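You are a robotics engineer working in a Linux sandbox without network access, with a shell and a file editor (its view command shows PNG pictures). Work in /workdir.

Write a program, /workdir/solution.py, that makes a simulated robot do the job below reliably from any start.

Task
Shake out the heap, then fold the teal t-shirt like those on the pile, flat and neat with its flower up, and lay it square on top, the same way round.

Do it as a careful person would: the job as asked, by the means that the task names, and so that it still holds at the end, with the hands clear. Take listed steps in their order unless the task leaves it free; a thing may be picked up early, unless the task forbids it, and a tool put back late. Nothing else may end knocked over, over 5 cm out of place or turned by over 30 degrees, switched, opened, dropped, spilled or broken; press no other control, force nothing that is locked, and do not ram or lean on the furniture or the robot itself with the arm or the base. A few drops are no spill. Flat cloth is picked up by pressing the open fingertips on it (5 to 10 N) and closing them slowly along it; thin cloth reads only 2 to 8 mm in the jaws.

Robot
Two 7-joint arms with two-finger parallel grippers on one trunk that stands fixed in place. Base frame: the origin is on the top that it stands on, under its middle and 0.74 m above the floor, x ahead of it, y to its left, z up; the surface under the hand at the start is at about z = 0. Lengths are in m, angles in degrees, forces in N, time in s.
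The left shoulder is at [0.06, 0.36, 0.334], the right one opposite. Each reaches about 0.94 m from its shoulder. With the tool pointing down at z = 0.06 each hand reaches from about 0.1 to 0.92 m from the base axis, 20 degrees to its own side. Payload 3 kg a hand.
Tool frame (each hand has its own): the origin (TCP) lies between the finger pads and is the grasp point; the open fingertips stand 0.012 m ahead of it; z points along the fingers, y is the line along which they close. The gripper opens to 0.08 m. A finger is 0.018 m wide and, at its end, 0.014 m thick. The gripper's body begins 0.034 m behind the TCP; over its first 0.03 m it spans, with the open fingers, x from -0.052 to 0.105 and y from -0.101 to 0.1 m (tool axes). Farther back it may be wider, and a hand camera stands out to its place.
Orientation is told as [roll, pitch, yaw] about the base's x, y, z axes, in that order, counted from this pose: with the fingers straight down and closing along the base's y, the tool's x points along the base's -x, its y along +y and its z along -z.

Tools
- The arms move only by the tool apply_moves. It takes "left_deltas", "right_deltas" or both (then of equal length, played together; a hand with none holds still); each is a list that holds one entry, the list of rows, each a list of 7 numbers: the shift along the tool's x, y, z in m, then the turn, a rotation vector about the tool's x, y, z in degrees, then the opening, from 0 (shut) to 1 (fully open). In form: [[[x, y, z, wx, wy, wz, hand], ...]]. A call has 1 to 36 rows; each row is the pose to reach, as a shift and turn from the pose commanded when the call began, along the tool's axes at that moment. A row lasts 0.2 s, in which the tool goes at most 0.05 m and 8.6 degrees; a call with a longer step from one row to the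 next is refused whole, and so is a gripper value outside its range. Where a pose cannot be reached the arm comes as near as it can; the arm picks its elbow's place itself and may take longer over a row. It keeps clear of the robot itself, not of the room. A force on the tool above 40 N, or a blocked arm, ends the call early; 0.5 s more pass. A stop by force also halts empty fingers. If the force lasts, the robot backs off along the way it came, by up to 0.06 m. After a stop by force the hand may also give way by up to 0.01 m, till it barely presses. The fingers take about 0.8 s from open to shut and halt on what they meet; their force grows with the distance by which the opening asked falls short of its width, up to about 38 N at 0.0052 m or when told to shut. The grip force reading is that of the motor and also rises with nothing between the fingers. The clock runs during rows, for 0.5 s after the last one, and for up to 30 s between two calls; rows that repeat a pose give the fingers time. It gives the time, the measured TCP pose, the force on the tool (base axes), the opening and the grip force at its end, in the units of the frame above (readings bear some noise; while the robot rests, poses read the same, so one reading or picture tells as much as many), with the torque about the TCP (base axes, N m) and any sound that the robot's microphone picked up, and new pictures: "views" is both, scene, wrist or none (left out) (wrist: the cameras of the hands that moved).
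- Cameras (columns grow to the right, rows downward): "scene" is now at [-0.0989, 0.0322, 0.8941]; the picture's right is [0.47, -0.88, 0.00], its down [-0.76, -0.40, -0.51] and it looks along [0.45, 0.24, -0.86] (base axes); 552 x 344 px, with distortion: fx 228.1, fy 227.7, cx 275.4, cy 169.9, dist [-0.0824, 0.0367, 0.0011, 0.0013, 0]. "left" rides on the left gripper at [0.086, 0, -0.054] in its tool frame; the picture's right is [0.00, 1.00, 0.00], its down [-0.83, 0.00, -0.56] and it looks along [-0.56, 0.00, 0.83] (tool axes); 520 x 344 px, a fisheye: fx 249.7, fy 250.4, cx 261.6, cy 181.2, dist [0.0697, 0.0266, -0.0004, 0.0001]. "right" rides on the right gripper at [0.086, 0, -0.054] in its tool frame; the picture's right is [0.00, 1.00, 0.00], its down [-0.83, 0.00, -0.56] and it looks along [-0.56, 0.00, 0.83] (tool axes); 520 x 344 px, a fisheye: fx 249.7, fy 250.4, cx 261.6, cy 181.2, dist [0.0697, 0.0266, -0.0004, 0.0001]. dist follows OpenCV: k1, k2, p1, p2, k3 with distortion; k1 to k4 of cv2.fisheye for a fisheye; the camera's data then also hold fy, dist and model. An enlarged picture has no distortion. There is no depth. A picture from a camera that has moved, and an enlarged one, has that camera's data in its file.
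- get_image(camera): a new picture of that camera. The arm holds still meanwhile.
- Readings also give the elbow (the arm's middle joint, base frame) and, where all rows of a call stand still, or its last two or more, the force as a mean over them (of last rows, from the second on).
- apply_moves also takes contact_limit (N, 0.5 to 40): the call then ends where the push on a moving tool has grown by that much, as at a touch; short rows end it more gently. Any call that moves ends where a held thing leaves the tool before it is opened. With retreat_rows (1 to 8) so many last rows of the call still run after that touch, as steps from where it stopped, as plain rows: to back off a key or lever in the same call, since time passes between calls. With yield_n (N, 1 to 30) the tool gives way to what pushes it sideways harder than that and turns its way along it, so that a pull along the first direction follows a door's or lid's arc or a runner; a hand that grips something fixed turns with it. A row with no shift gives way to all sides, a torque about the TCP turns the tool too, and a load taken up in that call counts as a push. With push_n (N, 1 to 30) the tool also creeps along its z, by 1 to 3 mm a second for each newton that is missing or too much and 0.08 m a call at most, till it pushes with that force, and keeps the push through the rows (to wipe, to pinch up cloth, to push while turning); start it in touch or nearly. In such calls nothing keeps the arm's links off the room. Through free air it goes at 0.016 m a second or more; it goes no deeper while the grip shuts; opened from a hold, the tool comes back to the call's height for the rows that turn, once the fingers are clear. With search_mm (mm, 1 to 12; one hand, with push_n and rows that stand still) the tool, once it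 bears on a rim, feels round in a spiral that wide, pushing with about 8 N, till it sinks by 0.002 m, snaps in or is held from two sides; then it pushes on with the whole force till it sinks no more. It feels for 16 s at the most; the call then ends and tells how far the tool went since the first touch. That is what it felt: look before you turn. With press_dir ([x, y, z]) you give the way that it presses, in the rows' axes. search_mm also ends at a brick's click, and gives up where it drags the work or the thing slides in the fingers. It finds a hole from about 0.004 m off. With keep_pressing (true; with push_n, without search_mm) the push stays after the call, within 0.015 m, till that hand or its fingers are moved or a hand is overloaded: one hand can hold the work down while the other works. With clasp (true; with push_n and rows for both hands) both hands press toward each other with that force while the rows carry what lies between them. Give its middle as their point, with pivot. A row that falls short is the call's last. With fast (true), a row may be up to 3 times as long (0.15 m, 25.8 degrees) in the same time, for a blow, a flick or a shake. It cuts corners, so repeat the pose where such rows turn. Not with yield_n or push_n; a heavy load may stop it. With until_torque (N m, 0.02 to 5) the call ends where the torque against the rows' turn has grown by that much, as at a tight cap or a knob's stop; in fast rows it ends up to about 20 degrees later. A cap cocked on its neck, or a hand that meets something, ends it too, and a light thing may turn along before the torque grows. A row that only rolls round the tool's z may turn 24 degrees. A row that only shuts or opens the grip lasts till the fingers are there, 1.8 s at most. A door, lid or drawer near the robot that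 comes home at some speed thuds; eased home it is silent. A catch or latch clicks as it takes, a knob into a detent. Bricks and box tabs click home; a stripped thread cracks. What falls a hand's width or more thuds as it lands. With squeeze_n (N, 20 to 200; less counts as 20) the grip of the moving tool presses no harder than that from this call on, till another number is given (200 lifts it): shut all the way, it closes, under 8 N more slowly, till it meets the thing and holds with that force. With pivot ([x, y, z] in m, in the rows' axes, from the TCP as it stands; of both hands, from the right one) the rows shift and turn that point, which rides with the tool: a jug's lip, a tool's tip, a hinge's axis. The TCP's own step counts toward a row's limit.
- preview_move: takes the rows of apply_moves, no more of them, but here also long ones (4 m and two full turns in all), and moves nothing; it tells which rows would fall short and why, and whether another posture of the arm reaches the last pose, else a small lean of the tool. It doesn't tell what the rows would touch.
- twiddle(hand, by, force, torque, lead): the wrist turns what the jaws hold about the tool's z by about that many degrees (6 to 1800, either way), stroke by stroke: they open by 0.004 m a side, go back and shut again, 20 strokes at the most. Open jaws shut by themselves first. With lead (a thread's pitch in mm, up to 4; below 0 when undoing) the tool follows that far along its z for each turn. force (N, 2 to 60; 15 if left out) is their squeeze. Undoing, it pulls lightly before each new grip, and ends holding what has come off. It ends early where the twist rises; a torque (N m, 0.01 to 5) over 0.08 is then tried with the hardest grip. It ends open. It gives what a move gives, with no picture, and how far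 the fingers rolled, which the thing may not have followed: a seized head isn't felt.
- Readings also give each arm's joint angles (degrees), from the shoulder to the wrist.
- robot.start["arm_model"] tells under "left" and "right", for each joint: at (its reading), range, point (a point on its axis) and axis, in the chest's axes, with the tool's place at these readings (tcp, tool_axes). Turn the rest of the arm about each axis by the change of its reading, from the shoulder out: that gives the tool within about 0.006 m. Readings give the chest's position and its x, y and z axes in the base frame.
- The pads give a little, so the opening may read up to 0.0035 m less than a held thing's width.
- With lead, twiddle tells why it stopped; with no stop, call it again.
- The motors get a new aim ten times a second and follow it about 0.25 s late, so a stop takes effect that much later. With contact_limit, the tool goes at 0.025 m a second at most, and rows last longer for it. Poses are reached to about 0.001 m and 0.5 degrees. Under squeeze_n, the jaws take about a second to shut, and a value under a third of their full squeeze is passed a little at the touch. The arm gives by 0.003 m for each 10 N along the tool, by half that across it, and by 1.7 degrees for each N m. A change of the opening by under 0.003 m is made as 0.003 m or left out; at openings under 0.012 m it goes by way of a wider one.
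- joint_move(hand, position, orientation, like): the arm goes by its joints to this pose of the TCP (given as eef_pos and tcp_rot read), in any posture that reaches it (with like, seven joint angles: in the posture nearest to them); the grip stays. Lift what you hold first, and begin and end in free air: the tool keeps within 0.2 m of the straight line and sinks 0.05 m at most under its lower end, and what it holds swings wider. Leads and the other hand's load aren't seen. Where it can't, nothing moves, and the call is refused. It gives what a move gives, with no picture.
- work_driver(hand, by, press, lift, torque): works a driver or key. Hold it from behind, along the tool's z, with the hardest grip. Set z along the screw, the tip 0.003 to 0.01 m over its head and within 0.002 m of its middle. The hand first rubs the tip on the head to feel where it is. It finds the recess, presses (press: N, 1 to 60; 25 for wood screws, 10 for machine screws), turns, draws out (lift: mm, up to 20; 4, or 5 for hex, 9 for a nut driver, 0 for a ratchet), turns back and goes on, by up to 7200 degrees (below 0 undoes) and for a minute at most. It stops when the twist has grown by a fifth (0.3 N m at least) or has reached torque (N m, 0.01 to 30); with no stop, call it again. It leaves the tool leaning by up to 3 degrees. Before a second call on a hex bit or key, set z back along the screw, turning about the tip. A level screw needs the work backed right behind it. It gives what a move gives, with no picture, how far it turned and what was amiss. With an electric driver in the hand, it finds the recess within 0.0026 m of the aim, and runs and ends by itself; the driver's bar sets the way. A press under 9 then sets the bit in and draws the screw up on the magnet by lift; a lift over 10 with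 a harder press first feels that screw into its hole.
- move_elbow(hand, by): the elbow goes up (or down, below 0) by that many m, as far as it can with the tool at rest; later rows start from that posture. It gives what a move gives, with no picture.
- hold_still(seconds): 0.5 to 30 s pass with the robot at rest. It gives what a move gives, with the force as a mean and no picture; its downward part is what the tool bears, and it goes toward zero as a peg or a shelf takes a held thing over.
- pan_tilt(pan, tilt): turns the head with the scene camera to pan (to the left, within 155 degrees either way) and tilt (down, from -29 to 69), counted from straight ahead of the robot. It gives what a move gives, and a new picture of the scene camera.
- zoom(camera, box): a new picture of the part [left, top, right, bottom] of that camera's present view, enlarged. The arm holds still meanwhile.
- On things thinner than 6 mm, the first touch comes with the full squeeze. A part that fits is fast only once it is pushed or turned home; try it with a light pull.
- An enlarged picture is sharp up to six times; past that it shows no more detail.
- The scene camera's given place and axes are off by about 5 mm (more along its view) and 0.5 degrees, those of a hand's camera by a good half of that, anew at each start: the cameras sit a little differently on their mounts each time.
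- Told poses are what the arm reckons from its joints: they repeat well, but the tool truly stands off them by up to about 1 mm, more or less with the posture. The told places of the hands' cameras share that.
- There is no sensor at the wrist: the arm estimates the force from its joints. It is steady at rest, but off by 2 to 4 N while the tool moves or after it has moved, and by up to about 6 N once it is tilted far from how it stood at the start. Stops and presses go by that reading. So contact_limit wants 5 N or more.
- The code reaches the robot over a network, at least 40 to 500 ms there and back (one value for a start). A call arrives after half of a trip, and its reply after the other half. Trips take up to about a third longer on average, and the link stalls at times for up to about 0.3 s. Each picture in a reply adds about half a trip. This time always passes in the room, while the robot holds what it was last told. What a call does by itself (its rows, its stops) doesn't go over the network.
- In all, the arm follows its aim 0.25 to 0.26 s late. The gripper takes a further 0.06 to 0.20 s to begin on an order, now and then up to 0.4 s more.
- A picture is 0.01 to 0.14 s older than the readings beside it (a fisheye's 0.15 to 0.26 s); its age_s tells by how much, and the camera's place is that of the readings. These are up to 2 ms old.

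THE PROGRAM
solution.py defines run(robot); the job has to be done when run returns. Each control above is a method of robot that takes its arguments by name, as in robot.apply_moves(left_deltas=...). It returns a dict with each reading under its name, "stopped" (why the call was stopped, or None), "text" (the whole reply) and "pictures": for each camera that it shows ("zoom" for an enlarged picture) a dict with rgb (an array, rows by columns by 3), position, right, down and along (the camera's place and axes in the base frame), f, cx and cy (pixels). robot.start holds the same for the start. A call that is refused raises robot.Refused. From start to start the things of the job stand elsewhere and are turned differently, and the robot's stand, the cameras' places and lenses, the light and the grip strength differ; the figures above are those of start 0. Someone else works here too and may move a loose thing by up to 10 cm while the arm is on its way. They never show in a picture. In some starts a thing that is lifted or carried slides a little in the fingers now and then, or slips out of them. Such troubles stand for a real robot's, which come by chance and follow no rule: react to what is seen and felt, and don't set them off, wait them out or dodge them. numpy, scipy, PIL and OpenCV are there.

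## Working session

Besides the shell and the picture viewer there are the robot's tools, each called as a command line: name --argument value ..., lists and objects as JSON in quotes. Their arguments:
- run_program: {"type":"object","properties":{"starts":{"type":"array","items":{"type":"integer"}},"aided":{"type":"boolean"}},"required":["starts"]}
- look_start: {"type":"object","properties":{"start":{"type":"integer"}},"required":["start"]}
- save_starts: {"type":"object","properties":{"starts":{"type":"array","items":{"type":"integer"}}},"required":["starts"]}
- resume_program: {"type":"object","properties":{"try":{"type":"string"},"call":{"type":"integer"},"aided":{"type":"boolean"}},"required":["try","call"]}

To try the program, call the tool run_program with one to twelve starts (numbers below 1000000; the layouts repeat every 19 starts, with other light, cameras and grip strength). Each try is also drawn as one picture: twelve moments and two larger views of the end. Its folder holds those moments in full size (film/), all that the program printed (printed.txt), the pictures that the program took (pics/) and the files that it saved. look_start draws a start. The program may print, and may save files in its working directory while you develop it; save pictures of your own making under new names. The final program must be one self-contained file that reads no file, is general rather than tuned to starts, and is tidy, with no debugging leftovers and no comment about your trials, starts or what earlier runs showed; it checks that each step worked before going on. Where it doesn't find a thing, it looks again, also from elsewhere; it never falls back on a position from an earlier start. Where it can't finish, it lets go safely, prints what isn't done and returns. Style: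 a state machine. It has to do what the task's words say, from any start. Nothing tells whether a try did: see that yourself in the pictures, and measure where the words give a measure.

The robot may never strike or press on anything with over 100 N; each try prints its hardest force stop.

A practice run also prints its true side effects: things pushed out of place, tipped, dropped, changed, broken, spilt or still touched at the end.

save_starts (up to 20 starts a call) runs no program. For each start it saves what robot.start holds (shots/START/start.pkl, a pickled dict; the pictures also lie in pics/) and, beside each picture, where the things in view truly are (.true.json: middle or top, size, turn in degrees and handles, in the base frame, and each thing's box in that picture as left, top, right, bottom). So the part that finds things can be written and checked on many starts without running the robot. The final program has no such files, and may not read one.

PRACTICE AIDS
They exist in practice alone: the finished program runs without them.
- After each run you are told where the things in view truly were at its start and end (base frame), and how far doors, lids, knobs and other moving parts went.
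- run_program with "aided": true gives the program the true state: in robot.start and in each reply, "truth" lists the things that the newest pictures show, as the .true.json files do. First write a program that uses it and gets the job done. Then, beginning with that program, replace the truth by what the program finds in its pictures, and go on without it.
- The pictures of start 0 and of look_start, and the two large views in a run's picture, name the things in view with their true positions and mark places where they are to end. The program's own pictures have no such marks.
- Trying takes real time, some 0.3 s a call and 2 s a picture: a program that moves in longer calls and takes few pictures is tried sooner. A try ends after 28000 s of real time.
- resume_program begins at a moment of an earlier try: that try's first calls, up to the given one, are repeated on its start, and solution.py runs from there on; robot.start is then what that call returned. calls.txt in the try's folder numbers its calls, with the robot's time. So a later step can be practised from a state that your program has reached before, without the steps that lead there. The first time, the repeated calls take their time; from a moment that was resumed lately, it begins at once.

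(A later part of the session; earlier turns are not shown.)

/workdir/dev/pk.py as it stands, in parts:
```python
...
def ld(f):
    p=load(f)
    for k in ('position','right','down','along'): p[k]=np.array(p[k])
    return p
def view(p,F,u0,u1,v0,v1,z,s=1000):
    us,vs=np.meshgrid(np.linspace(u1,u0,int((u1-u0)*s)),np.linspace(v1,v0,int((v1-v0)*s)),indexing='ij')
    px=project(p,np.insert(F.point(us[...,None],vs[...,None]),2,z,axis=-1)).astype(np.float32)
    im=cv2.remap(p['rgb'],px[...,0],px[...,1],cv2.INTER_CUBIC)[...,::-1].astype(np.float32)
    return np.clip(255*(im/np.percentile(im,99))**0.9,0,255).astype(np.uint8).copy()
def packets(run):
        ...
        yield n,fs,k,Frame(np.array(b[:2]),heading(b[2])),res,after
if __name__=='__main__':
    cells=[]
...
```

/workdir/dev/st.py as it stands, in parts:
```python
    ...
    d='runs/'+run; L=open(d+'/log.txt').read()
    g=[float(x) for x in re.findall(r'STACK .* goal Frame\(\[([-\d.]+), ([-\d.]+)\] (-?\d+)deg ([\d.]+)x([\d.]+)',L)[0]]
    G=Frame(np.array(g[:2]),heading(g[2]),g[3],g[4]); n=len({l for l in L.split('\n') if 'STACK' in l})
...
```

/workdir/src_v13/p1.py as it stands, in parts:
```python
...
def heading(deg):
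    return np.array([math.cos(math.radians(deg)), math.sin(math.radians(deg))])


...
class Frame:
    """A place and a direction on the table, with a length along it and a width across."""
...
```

View /workdir/pics/m1.png

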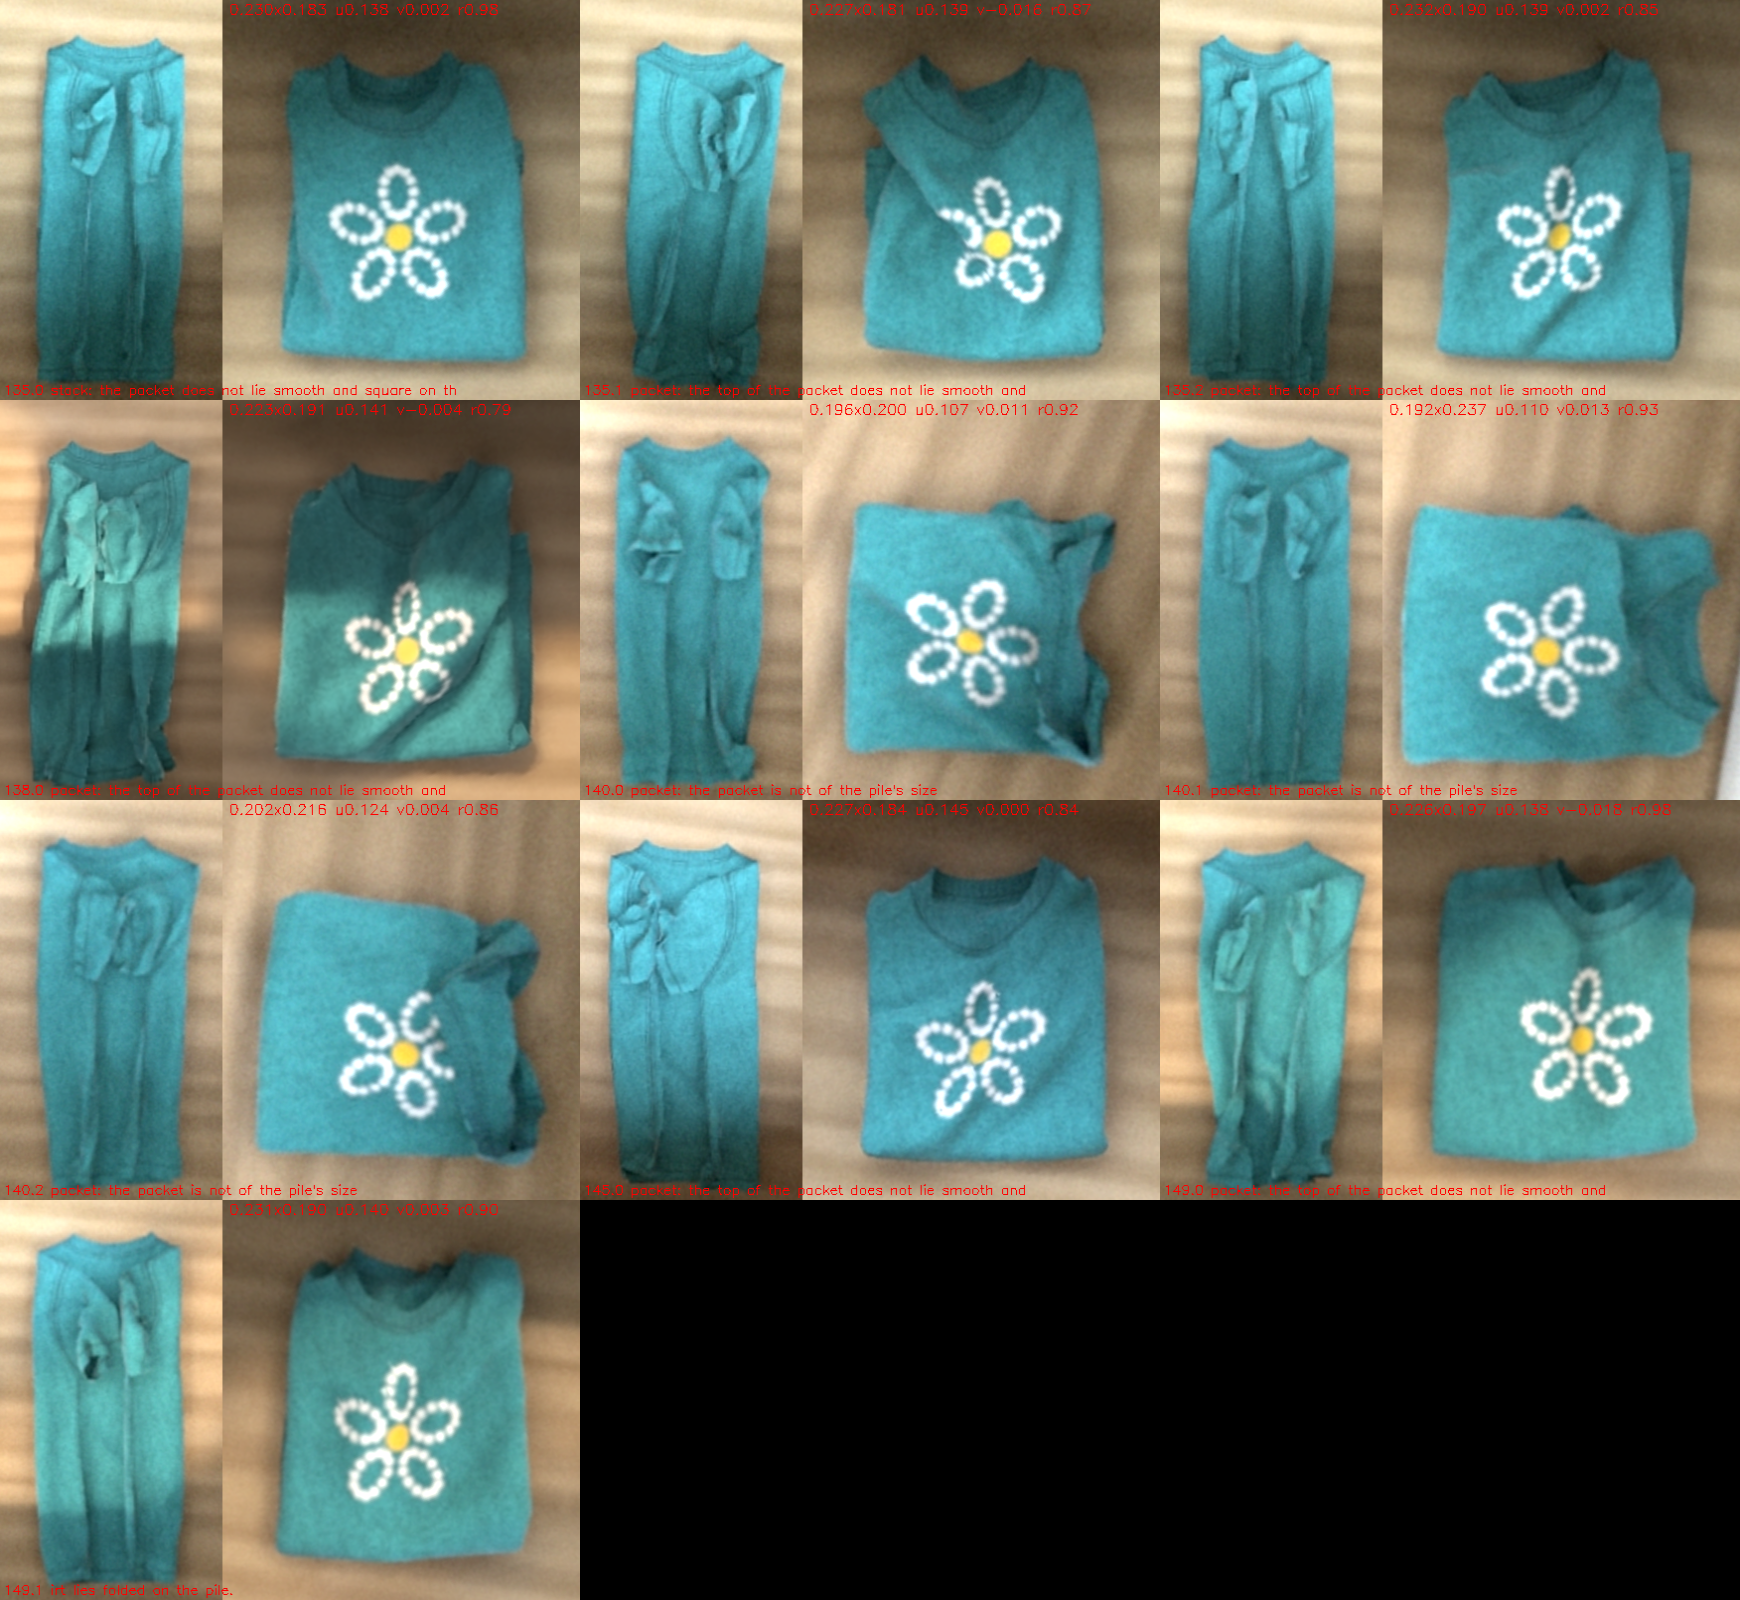

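View /workdir/pics/m.png

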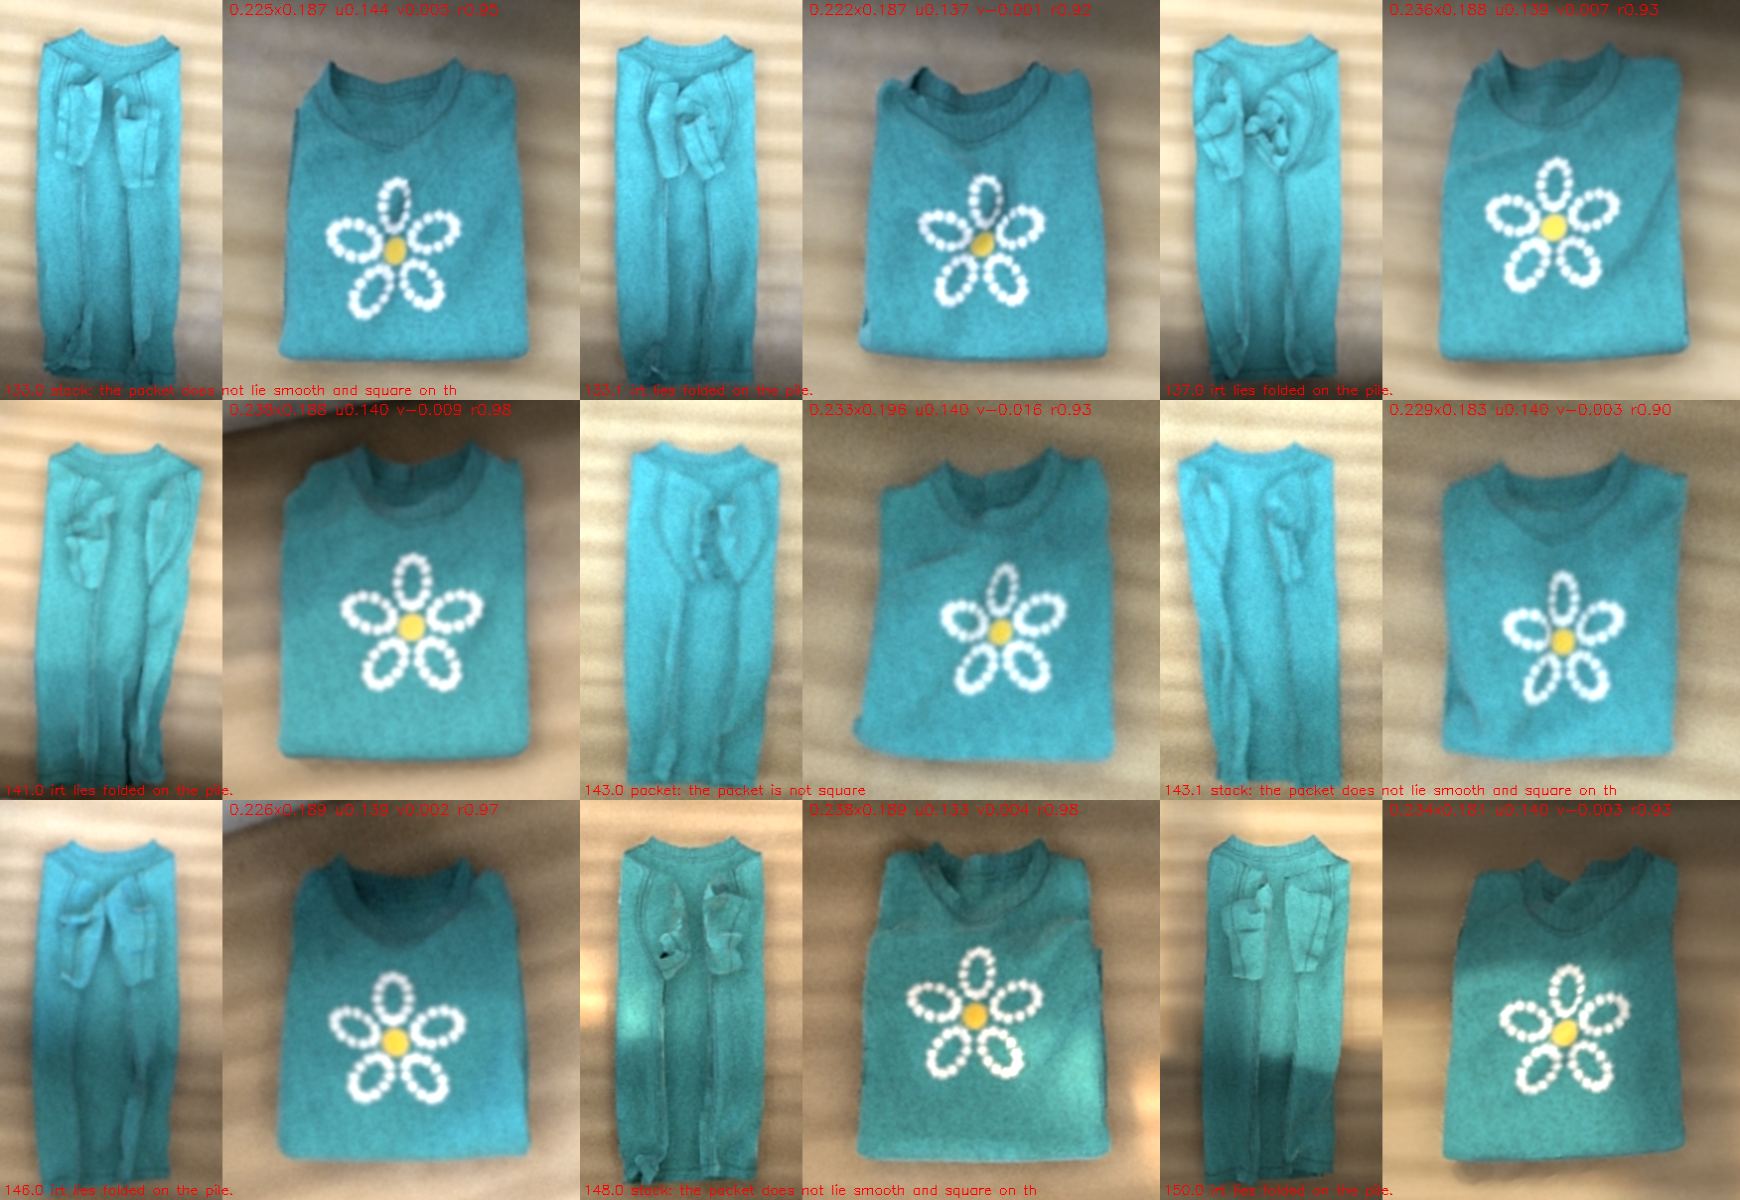

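```bash
cd /workdir && for r in 140 149; do echo == $r; awk '/STATE fold_half/{p=1} /STATE recover|STATE tow/{p=0} p' runs/046_start$r/log.txt | cut -c1-330 | head -44; done
```

```text
== 140
STATE fold_half after call 132 wall 2786
   pinch {'left': [[0.324, -0.077, 0.016], -105.935, [0.084, -0.024, -0.996]], 'right': [[0.306, -0.233, 0.019], -45.935, [-0.447, 0.551, -0.704]]}
#133 apply n=9 t=315.2 w=2791 | l 0.316 -0.074 0.083 F -1.6 -1.8 -0.5 w 0.0460 q 36 20 21 137 -28 23 -25 | r 0.338 -0.273 0.065 F 3.1 2.2 -0.9 w 0.0456 q -25 13 25 155 38 51 11
#134 apply n=3 t=316.5 w=2795 | l 0.322 -0.075 0.024 F -1.8 -1.2 0.4 w 0.0460 q 41 30 14 133 -36 17 -18 | r 0.313 -0.242 0.025 F 3.0 3.1 1.1 w 0.0456 q -22 21 27 157 44 41 7
#135 apply n=14 t=320.0 w=2827 | l 0.335 -0.080 0.018 F -3.5 -2.2 6.9 w 0.0051 q 40 32 14 131 -36 17 -20 | r 0.316 -0.224 0.018 F -0.4 -0.1 9.8 w 0.0068 q -20 24 29 155 46 39 8
#136 apply n=11 t=322.9 w=2856 | l 0.359 -0.078 0.252 F -0.6 -3.2 -0.7 w 0.0046 q 26 1 31 131 -6 45 -45 | r 0.340 -0.232 0.252 F 1.3 5.2 -1.5 w 0.0038 q -22 -22 25 154 42 84 24
#137 apply n=12 t=326.2 w=2888 | l 0.565 -0.087 0.033 F -1.8 -1.9 0.5 w 0.0047 q 26 47 17 99 -26 34 -47 | r 0.575 -0.244 0.033 F -1.0 3.6 3.7 w 0.0038 q -21 35 27 127 41 28 -1
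   let_go {'left': [[0.564, -0.088, 0.036], -105.935, [0.084, -0.024, -0.996]], 'right': [[0.576, -0.244, 0.036], -39.756, [-0.035, 0.551, -0.834]]}
#138 apply n=1 t=327.6 w=2904 | l 0.565 -0.087 0.033 F -1.7 -1.4 -0.1 w 0.0277 q 26 47 17 99 -26 34 -47 | r 0.575 -0.244 0.033 F 0.4 3.0 3.8 w 0.0276 q -21 35 27 127 41 29 -0
#139 apply n=5 t=329.4 w=2922 | l 0.620 -0.088 0.044 F -0.3 -1.8 1.5 w 0.0277 q 52 49 -16 98 -55 12 -11 | r 0.630 -0.245 0.035 F -3.7 2.3 3.1 w 0.0276 q -31 44 41 124 52 9 -25
#140 apply n=3 t=330.8 w=2937 | l 0.580 -0.087 0.101 F -1.6 0.5 0.6 w 0.0277 q 55 37 -16 108 -56 15 -10 | r 0.613 -0.283 0.090 F 1.9 2.6 1.1 w 0.0278 q -38 32 43 130 53 17 -24
#141 apply n=12 t=334.2 w=2948 | l 0.420 0.282 0.359 F -1.6 -0.9 -0.2 w 0.0800 q 14 -33 -2 147 -1 67 13 | r 0.420 -0.549 0.358 F 0.4 0.6 -0.9 w 0.0800 q -55 -29 25 141 13 66 -39
#142 joint n=0 t=335.9 w=2950 | r 0.420 -0.549 0.360 F 1.2 2.4 2.1 w 0.0800 q -28 -26 0 141 0 65 -28
STATE check_packet after call 142 wall 2950
#143 apply n=8 t=338.5 w=2953 | r 0.550 -0.136 0.298 F 0.8 0.9 -1.4 w 0.0800 q -2 15 30 103 -8 86 1
#145 apply n=7 t=341.2 w=2957 | r 0.420 -0.550 0.360 F 0.2 2.6 -2.0 w 0.0800 q -28 -26 -0 141 0 65 -28
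   as_folded Frame([0.593, -0.296] 112deg 0.196x0.200) [0.55, -0.217] 38.63 0.033
   flowers [[[0.55, -0.217], 18, 0.92]]
PRINT check_packet: the packet is not of the pile's size
STATE fold_half after call 240 wall 4276
   pinch {'left': [[0.304, -0.109, 0.016], -90.213, [0.087, -0.0, -0.996]], 'right': [[0.301, -0.259, 0.019], -45.213, [-0.454, 0.545, -0.704]]}
#241 apply n=8 t=568.9 w=4282 | l 0.296 -0.110 0.087 F -0.8 -2.6 -1.8 w 0.0456 q 42 23 20 132 -27 27 -6 | r 0.331 -0.298 0.069 F 0.8 0.6 0.7 w 0.0460 q -15 11 12 156 37 54 7
#242 apply n=3 t=570.2 w=4287 | l 0.302 -0.111 0.026 F 0.0 -0.6 -0.1 w 0.0456 q 46 32 14 129 -34 21 -1 | r 0.306 -0.267 0.029 F 2.1 1.1 0.7 w 0.0460 q -16 18 19 158 44 44 4
#243 apply n=14 t=573.7 w=4321 | l 0.317 -0.112 0.016 F -2.4 -1.9 7.8 w 0.0075 q 46 34 13 127 -35 20 -1 | r 0.308 -0.245 0.018 F 1.4 2.7 14.4 w 0.0075 q -15 22 21 156 47 42 4
#244 apply n=11 t=576.6 w=4355 | l 0.341 -0.110 0.251 F 0.9 -3.4 0.1 w 0.0056 q 32 5 28 126 -9 48 -24 | r 0.335 -0.258 0.252 F 1.0 3.5 -2.1 w 0.0036 q -16 -21 16 154 37 84 23
#245 apply n=12 t=579.9 w=4396 | l 0.575 -0.110 0.031 F -1.1 -2.2 2.5 w 0.0057 q 37 48 6 98 -42 26 -13 | r 0.575 -0.260 0.033 F -1.6 3.1 1.0 w 0.0036 q -16 33 21 127 45 32 -4
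   let_go {'left': [[0.574, -0.111, 0.036], -90.226, [0.342, -0.0, -0.94]], 'right': [[0.575, -0.261, 0.036], -39.021, [-0.041, 0.545, -0.837]]}
#246 apply n=1 t=581.2 w=4412 | l 0.575 -0.110 0.031 F -0.8 -1.1 1.2 w 0.0276 q 37 47 6 98 -42 26 -12 | r 0.574 -0.261 0.034 F 0.2 3.2 1.2 w 0.0274 q -16 33 21 127 45 32 -4
#247 apply n=4 t=582.9 w=4431 | l 0.630 -0.110 0.036 F -1.8 -1.6 2.8 w 0.0277 q 52 53 -16 92 -62 17 13 | r 0.629 -0.261 0.035 F -1.9 3.0 3.3 w 0.0274 q -25 40 33 123 61 15 -32
#248 apply n=3 t=584.4 w=4455 | l 0.585 -0.110 0.089 F -0.6 -1.6 -0.6 w 0.0277 q 57 42 -16 103 -64 19 15 | r 0.612 -0.299 0.091 F 0.5 1.8 0.8 w 0.0276 q -30 28 33 130 60 22 -29
#249 apply n=10 t=587.7 w=4484 | l 0.423 0.283 0.358 F 0.8 -2.3 1.3 w 0.0798 q 13 -33 -1 146 -1 66 12 | r 0.419 -0.548 0.358 F 0.0 2.5 0.2 w 0.0800 q -44 -27 15 141 7 65 -34
#250 joint n=0 t=589.0 w=4486 | r 0.420 -0.549 0.360 F 0.2 2.0 0.4 w 0.0800 q -28 -26 1 141 0 65 -28
STATE check_packet after call 250 wall 4486
#251 apply n=8 t=591.5 w=4490 | r 0.547 -0.155 0.299 F -0.7 -0.9 -0.4 w 0.0800 q -3 13 29 106 -8 85 -1
#253 apply n=7 t=594.9 w=4496 | r 0.421 -0.549 0.360 F -1.3 1.6 -2.0 w 0.0800 q -28 -26 1 140 0 65 -28
   as_folded Frame([0.617, -0.297] 99deg 0.192x0.237) [0.591, -0.219] 42.499 0.04
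   flowers [[[0.591, -0.219], 5, 0.93]]
PRINT check_packet: the packet is not of the pile's size
STATE fold_half after call 369 wall 5875
   pinch {'left': [[0.312, -0.096, 0.016], -105.331, [0.084, -0.023, -0.996]], 'right': [[0.295, -0.267, 0.019], -45.331, [-0.453, 0.546, -0.704]]}
#370 apply n=9 t=891.0 w=5880 | l 0.305 -0.094 0.082 F -1.6 -2.2 -1.0 w 0.0460 q 41 22 19 135 -26 24 -24 | r 0.327 -0.305 0.065 F 1.1 2.1 -0.4 w 0.0459 q -16 12 11 156 36 54 6
#371 apply n=3 t=892.3 w=5884 | l 0.310 -0.096 0.022 F -1.4 -0.7 0.3 w 0.0460 q 45 31 13 131 -33 18 -18 | r 0.302 -0.275 0.025 F 0.4 0.9 2.2 w 0.0459 q -13 19 14 158 44 45 1
#372 apply n=14 t=895.8 w=5906 | l 0.325 -0.100 0.016 F -4.4 -2.1 7.8 w 0.0061 q 45 33 12 129 -33 17 -19 | r 0.305 -0.258 0.018 F -2.5 -1.1 9.2 w 0.0051 q -12 21 16 157 47 43 2
#373 apply n=12 t=898.9 w=5928 | l 0.348 -0.098 0.253 F -0.8 -1.9 -0.4 w 0.0044 q 31 3 28 128 -7 46 -42 | r 0.331 -0.266 0.252 F 1.6 2.7 -1.2 w 0.0036 q -14 -22 12 155 35 84 23
== 149
STATE fold_half after call 146 wall 2389
   pinch {'left': [[0.332, -0.071, 0.016], -106.567, [0.084, -0.025, -0.996]], 'right': [[0.311, -0.246, 0.019], -46.567, [-0.289, 0.415, -0.863]]}
#147 apply n=10 t=342.9 w=2395 | l 0.324 -0.070 0.080 F -0.7 0.4 2.4 w 0.0456 q 32 21 23 137 -31 23 -24 | r 0.331 -0.276 0.075 F -1.1 -1.2 1.0 w 0.0460 q 1 2 8 164 46 38 11
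#148 apply n=3 t=345.1 w=2408 | l 0.330 -0.071 0.021 F -0.5 0.3 1.1 w 0.0456 q 38 31 15 133 -39 17 -18 | r 0.314 -0.252 0.026 F -0.6 -0.4 1.0 w 0.0460 q 3 13 12 162 60 30 2
#149 apply n=14 t=348.6 w=2446 | l 0.345 -0.076 0.015 F -3.5 1.1 10.4 w 0.0061 q 38 33 15 130 -39 17 -19 | r 0.322 -0.237 0.018 F -1.1 -2.6 12.6 w 0.0042 q 4 16 14 160 62 29 1
#150 apply n=12 t=351.8 w=2475 | l 0.366 -0.072 0.252 F -0.6 0.8 3.1 w 0.0059 q 21 1 34 131 -6 44 -47 | r 0.346 -0.247 0.252 F 0.0 -0.3 0.8 w 0.0040 q -0 -28 8 159 32 69 34
#151 apply n=12 t=355.2 w=2502 | l 0.566 -0.085 0.033 F -0.1 -0.5 3.7 w 0.0059 q 24 47 19 99 -28 34 -46 | r 0.578 -0.262 0.032 F -2.1 0.8 0.2 w 0.0042 q -2 31 9 126 42 31 10
   let_go {'left': [[0.567, -0.087, 0.036], -106.567, [0.084, -0.025, -0.996]], 'right': [[0.579, -0.262, 0.036], -44.635, [-0.056, 0.415, -0.908]]}
#152 apply n=1 t=356.5 w=2513 | l 0.567 -0.085 0.032 F -0.1 0.5 3.3 w 0.0277 q 24 48 19 98 -28 34 -46 | r 0.578 -0.262 0.032 F -1.3 0.1 -0.7 w 0.0281 q -2 31 9 126 42 31 10
#153 apply n=5 t=358.3 w=2526 | l 0.621 -0.086 0.043 F -0.7 1.0 2.5 w 0.0277 q 50 49 -14 98 -58 13 -9 | r 0.620 -0.263 0.034 F 0.1 0.1 0.8 w 0.0281 q -14 36 25 125 64 10 -20
#154 apply n=3 t=359.6 w=2535 | l 0.582 -0.085 0.101 F -2.4 0.2 -0.7 w 0.0277 q 53 37 -14 108 -60 16 -8 | r 0.601 -0.292 0.095 F 1.1 -0.5 -0.1 w 0.0281 q -16 23 23 132 60 17 -15
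#155 apply n=12 t=363.0 w=2544 | l 0.418 0.287 0.357 F 0.1 0.3 2.9 w 0.0798 q 10 -34 2 148 1 66 11 | r 0.420 -0.538 0.357 F 0.8 0.2 1.0 w 0.0796 q -30 -27 3 142 2 65 -28
STATE check_packet after call 155 wall 2544
#156 apply n=8 t=365.5 w=2546 | r 0.561 -0.143 0.293 F -0.9 0.3 0.8 w 0.0796 q -4 17 31 102 -10 86 1
#158 apply n=7 t=369.0 w=2550 | r 0.421 -0.538 0.357 F -0.9 -1.4 -0.3 w 0.0796 q -30 -26 4 142 1 65 -27
   as_folded Frame([0.424, -0.169] -0deg 0.226x0.197) [0.512, -0.186] 44.767 0.04
   flowers [[[0.512, -0.186], -4, 0.98]]
PRINT check_packet: the top of the packet does not lie smooth and straight
STATE fold_half after call 283 wall 4199
   pinch {'left': [[0.293, -0.109, 0.016], -105.128, [0.084, -0.023, -0.996]], 'right': [[0.298, -0.262, 0.019], -45.128, [-0.455, 0.545, -0.704]]}
#284 apply n=9 t=673.5 w=4205 | l 0.287 -0.106 0.085 F 1.7 -1.2 2.0 w 0.0460 q 43 21 19 135 -26 24 -21 | r 0.331 -0.300 0.068 F -0.1 -0.3 -0.5 w 0.0460 q -16 11 12 156 37 54 7
#285 apply n=3 t=674.9 w=4211 | l 0.292 -0.108 0.025 F -1.1 1.0 1.7 w 0.0460 q 48 31 13 131 -33 18 -15 | r 0.306 -0.270 0.027 F -0.9 0.2 1.5 w 0.0460 q -13 18 15 158 44 45 2
#286 apply n=14 t=678.4 w=4244 | l 0.305 -0.113 0.016 F -2.3 0.1 8.5 w 0.0055 q 48 33 12 129 -34 18 -16 | r 0.307 -0.250 0.018 F -1.8 -1.8 12.0 w 0.0055 q -12 21 17 156 47 43 2
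#287 apply n=11 t=681.4 w=4276 | l 0.329 -0.109 0.253 F -0.6 1.4 1.5 w 0.0048 q 33 3 28 128 -7 46 -39 | r 0.333 -0.262 0.252 F -1.9 1.0 -0.8 w 0.0048 q -14 -21 12 155 36 83 23
#288 apply n=12 t=684.7 w=4313 | l 0.569 -0.107 0.034 F -0.7 0.1 4.5 w 0.0048 q 30 49 15 94 -23 36 -48 | r 0.561 -0.262 0.033 F -1.6 -1.2 0.9 w 0.0048 q -13 31 18 129 49 32 -8
   let_go {'left': [[0.568, -0.109, 0.036], -105.128, [0.084, -0.023, -0.996]], 'right': [[0.562, -0.262, 0.036], -38.935, [-0.042, 0.545, -0.838]]}
#289 apply n=1 t=685.9 w=4327 | l 0.569 -0.107 0.034 F -0.2 1.0 3.4 w 0.0277 q 30 49 14 94 -23 36 -48 | r 0.561 -0.262 0.034 F -0.9 -1.9 0.6 w 0.0279 q -13 31 18 129 49 32 -8
#290 apply n=5 t=687.7 w=4347 | l 0.623 -0.107 0.044 F -0.8 1.1 1.9 w 0.0277 q 55 51 -18 96 -46 13 -16 | r 0.617 -0.263 0.035 F -1.7 -1.1 -1.5 w 0.0279 q -22 37 30 124 68 16 -37
#291 apply n=3 t=689.2 w=4360 | l 0.584 -0.106 0.101 F -0.4 0.4 0.1 w 0.0277 q 59 40 -19 106 -48 16 -14 | r 0.599 -0.300 0.090 F -0.9 -1.7 -0.4 w 0.0279 q -25 25 28 131 65 24 -32
#292 apply n=11 t=692.5 w=4366 | l 0.420 0.287 0.359 F 0.3 -0.9 3.0 w 0.0798 q 18 -34 -5 147 -3 67 15 | r 0.418 -0.535 0.358 F -1.1 -1.1 0.9 w 0.0796 q -40 -28 12 142 6 65 -31
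STATE check_packet after call 292 wall 4366
#293 apply n=8 t=694.9 w=4369 | r 0.540 -0.155 0.295 F -1.4 -0.4 1.0 w 0.0796 q -18 15 45 107 -11 84 2
#295 apply n=7 t=697.5 w=4374 | r 0.418 -0.536 0.358 F -2.4 -0.3 0.9 w 0.0796 q -40 -28 13 142 7 65 -32
   as_folded Frame([0.408, -0.198] 6deg 0.231x0.190) [0.499, -0.185] 45.619 0.039
   flowers [[[0.499, -0.185], 4, 0.9]]
#296 apply n=11 t=700.6 w=4378 | r 0.262 0.091 0.282 F -1.3 -1.5 0.9 w 0.0796 q -22 -47 74 136 71 74 76
#298 apply n=10 t=703.8 w=4383 | r 0.419 -0.535 0.357 F -0.8 -0.6 0.6 w 0.0796 q -40 -28 13 142 7 65 -32
   as_folded Frame([0.121, 0.152] -6deg 0.224x0.184) [0.189, 0.147] 46.275 0.038
   as_folded Frame([0.121, 0.152] -6deg 0.224x0.184) [0.189, 0.147] 46.275 0.038
```

```bash
cd /workdir && for r in 133 135 137 141 143 146 148 149 150; do echo == $r; awk '/STATE tow/{p=1} /STATE recover/{p=0} p' runs/046_start$r/log.txt | grep -E "STATE|STACK|flowers|draw|PRINT|!!" | uniq | cut -c1-200 | sed -E 's/draw (-?1) \[(\[\[[^]]*\], -?[0-9]+\]).*(\[\[[^]]*\], -?[0-9]+\])\]/draw \1 \2..\3/'; done
```

```text
== 133
STATE tow after call 111 wall 1503
   draw 1 [[[0.403, 0.107], -9], [[0.389, 0.161], -16], [[0.367, 0.222], -20], [[0.341, 0.285], -23], [[0.311, 0.35], -24], [[0.28, 0.414], -24], [[0.25, 0.474], -23], [[0.221, 0.531], -23], [[0.194, 
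STATE check_stack after call 118 wall 1744
   flowers [[[0.185, 0.613], -7, 0.97]]
   STACK Frame([0.109, 0.62] -10deg 0.225x0.187) goal Frame([0.059, 0.595] -17deg 0.225x0.187) misfit 0.066
STATE nudge after call 121 wall 1751
   draw -1 [[0.106, 0.532], -2]..[[0.059, 0.518], -6]
STATE check_stack after call 128 wall 2051
   flowers [[[0.127, 0.575], -14, 0.83]]
   STACK Frame([0.053, 0.593] -17deg 0.225x0.187) goal Frame([0.059, 0.595] -17deg 0.225x0.187) misfit 0.006
PRINT check_stack: the packet does not lie smooth and square on the pile
STATE tow after call 308 wall 4765
   draw 1 [[[0.404, 0.108], -6], [[0.384, 0.161], -11], [[0.359, 0.22], -15], [[0.332, 0.283], -17], [[0.303, 0.347], -18], [[0.273, 0.41], -19], [[0.245, 0.471], -19], [[0.218, 0.527], -19], [[0.194,
STATE check_stack after call 315 wall 4895
   flowers [[[0.183, 0.604], -14, 0.95]]
   STACK Frame([0.104, 0.623] -13deg 0.222x0.187) goal Frame([0.059, 0.593] -16deg 0.222x0.187) misfit 0.052
STATE nudge after call 318 wall 4902
   draw -1 [[0.099, 0.531], 0]..[[0.062, 0.506], 0]
STATE check_stack after call 325 wall 4989
   flowers [[[0.126, 0.561], -13, 0.91]]
   STACK Frame([0.047, 0.579] -12deg 0.222x0.187) goal Frame([0.059, 0.593] -16deg 0.222x0.187) misfit 0.017
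PRINT The shirt lies folded on the pile.
== 135
STATE tow after call 109 wall 1596
   draw 1 [[[0.434, 0.149], -14], [[0.436, 0.214], -23], [[0.437, 0.271], -28], [[0.435, 0.321], -31], [[0.427, 0.366], -31], [[0.413, 0.407], -29], [[0.389, 0.446], -25], [[0.357, 0.483], -19], [[0.3
STATE check_stack after call 116 wall 1835
   flowers [[[0.218, 0.55], 2, 0.92]]
   STACK Frame([0.131, 0.546] 1deg 0.230x0.183) goal Frame([0.116, 0.508] 6deg 0.230x0.183) misfit 0.036
STATE nudge after call 119 wall 1842
   draw -1 [[0.156, 0.459], 1]..[[0.15, 0.433], 5]
STATE check_stack after call 119 wall 1846
   flowers [[[0.218, 0.55], 2, 0.92]]
   STACK Frame([0.131, 0.546] 1deg 0.230x0.183) goal Frame([0.116, 0.508] 6deg 0.230x0.183) misfit 0.036
PRINT check_stack: the packet does not lie smooth and square on the pile
== 137
STATE tow after call 120 wall 1741
   draw 1 [[[0.333, 0.093], -9], [[0.332, 0.138], -17], [[0.333, 0.186], -25], [[0.331, 0.237], -31], [[0.326, 0.291], -35], [[0.314, 0.347], -37], [[0.295, 0.406], -36], [[0.267, 0.466], -33], [[0.23
STATE check_stack after call 127 wall 2040
   flowers [[[0.16, 0.639], 6, 0.83]]
   STACK Frame([0.068, 0.623] 5deg 0.236x0.188) goal Frame([0.007, 0.585] -9deg 0.236x0.188) misfit 0.108
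STATE nudge after call 130 wall 2047
   draw -1 [[0.082, 0.538], -4]..[[0.016, 0.513], -12]
STATE check_stack after call 137 wall 2252
   flowers [[[0.088, 0.579], -5, 0.96]]
   STACK Frame([-0.005, 0.583] -7deg 0.236x0.188) goal Frame([0.007, 0.585] -9deg 0.236x0.188) misfit 0.017
PRINT The shirt lies folded on the pile.
== 141
STATE tow after call 236 wall 4131
   draw 1 [[[0.398, 0.19], -8], [[0.391, 0.255], -14], [[0.387, 0.312], -18], [[0.383, 0.362], -20], [[0.375, 0.407], -21], [[0.362, 0.449], -20], [[0.34, 0.489], -16], [[0.31, 0.528], -11], [[0.269, 
STATE check_stack after call 244 wall 4333
   flowers [[[0.188, 0.61], 4, 0.96]]
   STACK Frame([0.095, 0.611] 4deg 0.238x0.188) goal Frame([0.069, 0.56] 4deg 0.238x0.188) misfit 0.049
STATE nudge after call 247 wall 4340
   draw -1 [[0.125, 0.521], 1]..[[0.105, 0.485], 3]
STATE check_stack after call 254 wall 4511
   flowers [[[0.156, 0.547], 8, 0.9]]
   STACK Frame([0.063, 0.543] 8deg 0.238x0.188) goal Frame([0.069, 0.56] 4deg 0.238x0.188) misfit 0.017
PRINT The shirt lies folded on the pile.
== 143
STATE tow after call 318 wall 4833
   draw 1 [[[0.374, -0.109], 6], [[0.337, -0.08], 5], [[0.31, -0.043], 0], [[0.292, -0.001], -6], [[0.279, 0.044], -12], [[0.27, 0.089], -19], [[0.263, 0.132], -23], [[0.256, 0.172], -27], [[0.248, 0.
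STATE check_stack after call 325 wall 4962
   flowers [[[0.232, 0.174], -19, 0.91]]
   STACK Frame([0.155, 0.206] -21deg 0.229x0.183) goal Frame([0.123, 0.191] -21deg 0.229x0.183) misfit 0.026
STATE nudge after call 328 wall 4971
   draw -1 [[0.149, 0.127], 0]..[[0.124, 0.117], 0]
STATE check_stack after call 335 wall 5060
   flowers [[[0.194, 0.158], -23, 0.91]]
   STACK Frame([0.12, 0.196] -25deg 0.229x0.183) goal Frame([0.123, 0.191] -21deg 0.229x0.183) misfit 0.015
PRINT check_stack: the packet does not lie smooth and square on the pile
== 146
STATE tow after call 120 wall 1582
   draw 1 [[[0.478, 0.2], 0], [[0.452, 0.256], 1], [[0.429, 0.299], 1], [[0.408, 0.336], 3], [[0.386, 0.369], 4], [[0.361, 0.402], 6], [[0.333, 0.437], 8], [[0.301, 0.477], 10], [[0.264, 0.522], 12], 
STATE check_stack after call 127 wall 1814
   flowers [[[0.191, 0.602], -10, 0.97]]
   STACK Frame([0.11, 0.616] -11deg 0.226x0.189) goal Frame([0.077, 0.572] -4deg 0.226x0.189) misfit 0.046
STATE nudge after call 130 wall 1821
   draw -1 [[0.114, 0.522], 2]..[[0.099, 0.488], 7]
STATE check_stack after call 137 wall 2022
   flowers [[[0.153, 0.551], -2, 0.91]]
   STACK Frame([0.07, 0.552] -2deg 0.226x0.189) goal Frame([0.077, 0.572] -4deg 0.226x0.189) misfit 0.02
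STATE nudge after call 140 wall 2028
   draw 1 [[0.103, 0.636], -1]..[[0.105, 0.647], -4]
STATE check_stack after call 147 wall 2193
   flowers [[[0.147, 0.569], -8, 0.97]]
   STACK Frame([0.066, 0.58] -9deg 0.226x0.189) goal Frame([0.077, 0.572] -4deg 0.226x0.189) misfit 0.021
PRINT The shirt lies folded on the pile.
== 148
STATE tow after call 115 wall 1712
   draw 1 [[[0.358, 0.133], -6], [[0.344, 0.186], -12], [[0.328, 0.246], -16], [[0.31, 0.309], -19], [[0.291, 0.374], -22], [[0.273, 0.439], -23], [[0.255, 0.501], -24], [[0.238, 0.558], -25], [[0.223
STATE check_stack after call 122 wall 1978
   flowers [[[0.078, 0.594], -30, 0.99], [[0.24, 0.631], -14, 0.73]]
   STACK Frame([0.141, 0.648] -13deg 0.238x0.189) goal Frame([0.01, 0.626] -30deg 0.238x0.189) misfit 0.158
STATE nudge after call 125 wall 1985
   draw -1 [[0.109, 0.555], -4]..[[-0.008, 0.53], -12]
STATE check_stack after call 133 wall 2175
   flowers [[[0.113, 0.586], -22, 0.97]]
   STACK Frame([0.017, 0.619] -21deg 0.238x0.189) goal Frame([0.01, 0.626] -30deg 0.238x0.189) misfit 0.034
STATE nudge after call 136 wall 2183
   draw -1 [[0.006, 0.536], -1]..[[-0.01, 0.545], -6]
STATE check_stack after call 136 wall 2187
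   flowers [[[0.113, 0.586], -22, 0.96]]
   STACK Frame([0.017, 0.619] -21deg 0.238x0.189) goal Frame([0.01, 0.626] -30deg 0.238x0.189) misfit 0.034
PRINT check_stack: the packet does not lie smooth and square on the pile
== 149
STATE tow after call 298 wall 4384
   draw 1 [[[0.396, -0.072], -3], [[0.374, -0.037], -6], [[0.359, -0.008], -8], [[0.347, 0.018], -11], [[0.337, 0.043], -13], [[0.326, 0.069], -15], [[0.312, 0.095], -16], [[0.295, 0.124], -16], [[0.2
STATE check_stack after call 305 wall 4566
   flowers [[[0.249, 0.191], 0, 0.95]]
   STACK Frame([0.162, 0.186] 1deg 0.231x0.190) goal Frame([0.122, 0.153] -6deg 0.231x0.190) misfit 0.065
STATE nudge after call 308 wall 4574
   draw -1 [[0.18, 0.105], -2]..[[0.139, 0.085], -6]
STATE check_stack after call 315 wall 4671
   flowers [[[0.197, 0.152], -7, 0.98]]
   STACK Frame([0.11, 0.158] -6deg 0.231x0.190) goal Frame([0.122, 0.153] -6deg 0.231x0.190) misfit 0.012
PRINT The shirt lies folded on the pile.
== 150
STATE tow after call 121 wall 1935
   draw 1 [[[0.324, 0.163], -11], [[0.317, 0.227], -20], [[0.317, 0.283], -27], [[0.318, 0.332], -31], [[0.317, 0.377], -34], [[0.311, 0.42], -35], [[0.298, 0.462], -34], [[0.277, 0.506], -30], [[0.24
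STATE check_stack after call 128 wall 2233
   flowers [[[0.187, 0.62], 9, 0.9]]
   STACK Frame([0.098, 0.61] 7deg 0.234x0.181) goal Frame([0.049, 0.582] -7deg 0.234x0.181) misfit 0.095
STATE nudge after call 131 wall 2241
   draw -1 [[0.122, 0.529], -3]..[[0.068, 0.504], -11]
STATE check_stack after call 138 wall 2434
   flowers [[[0.13, 0.564], -1, 0.93]]
   STACK Frame([0.041, 0.571] -3deg 0.234x0.181) goal Frame([0.049, 0.582] -7deg 0.234x0.181) misfit 0.014
PRINT The shirt lies folded on the pile.
```

```bash
cd /workdir && cat > dev/sk.py <<'E'
# every stack view of runs in the goal frame: sk.py run...
import sys; exec(open('dev/pk.py').read().split("if __name__")[0])
ims=[]
for run in sys.argv[1:]:
    for n,fs,k,B,res,after in packets(run):
        after=after.split('STATE recover')[0]; sts=after.split('STATE check_stack')[1:]
        for j,st in enumerate(sts):
            g=[float(x) for x in re.findall(r'STACK .* goal Frame\(\[([-\d.]+), ([-\d.]+)\] (-?\d+)deg ([\d.]+)x([\d.]+)',st)[0]]
            if j and re.findall(r'STACK (.*) goal',st)[0]==re.findall(r'STACK (.*) goal',sts[j-1])[0]: continue
            G=Frame(np.array(g[:2]),heading(g[2]),g[3],g[4])
            im=view(ld(fs[k+4+j]),G,-0.06,0.34,-0.13,0.17,0.05)
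            cv2.rectangle(im,(int(170-g[4]*500),int(340-g[3]*1000)),(int(170+g[4]*500),340),(0,0,255),1)
            cv2.putText(im,'%s.%d.%d %s'%(run[9:],n,j,re.findall(r'misfit ([\d.]+)',st)[0]),(3,394),0,.6,(0,0,255),2); ims.append(im)
while len(ims)%6: ims.append(ims[0]*0)
cv2.imwrite('pics/m.png',np.vstack([np.hstack(ims[i:i+6]) for i in range(0,len(ims),6)]))
E
python3 dev/sk.py 046_start133 046_start135 046_start137 046_start141 046_start143 046_start146 046_start148 046_start149 046_start150
```

```text
(no output)
```

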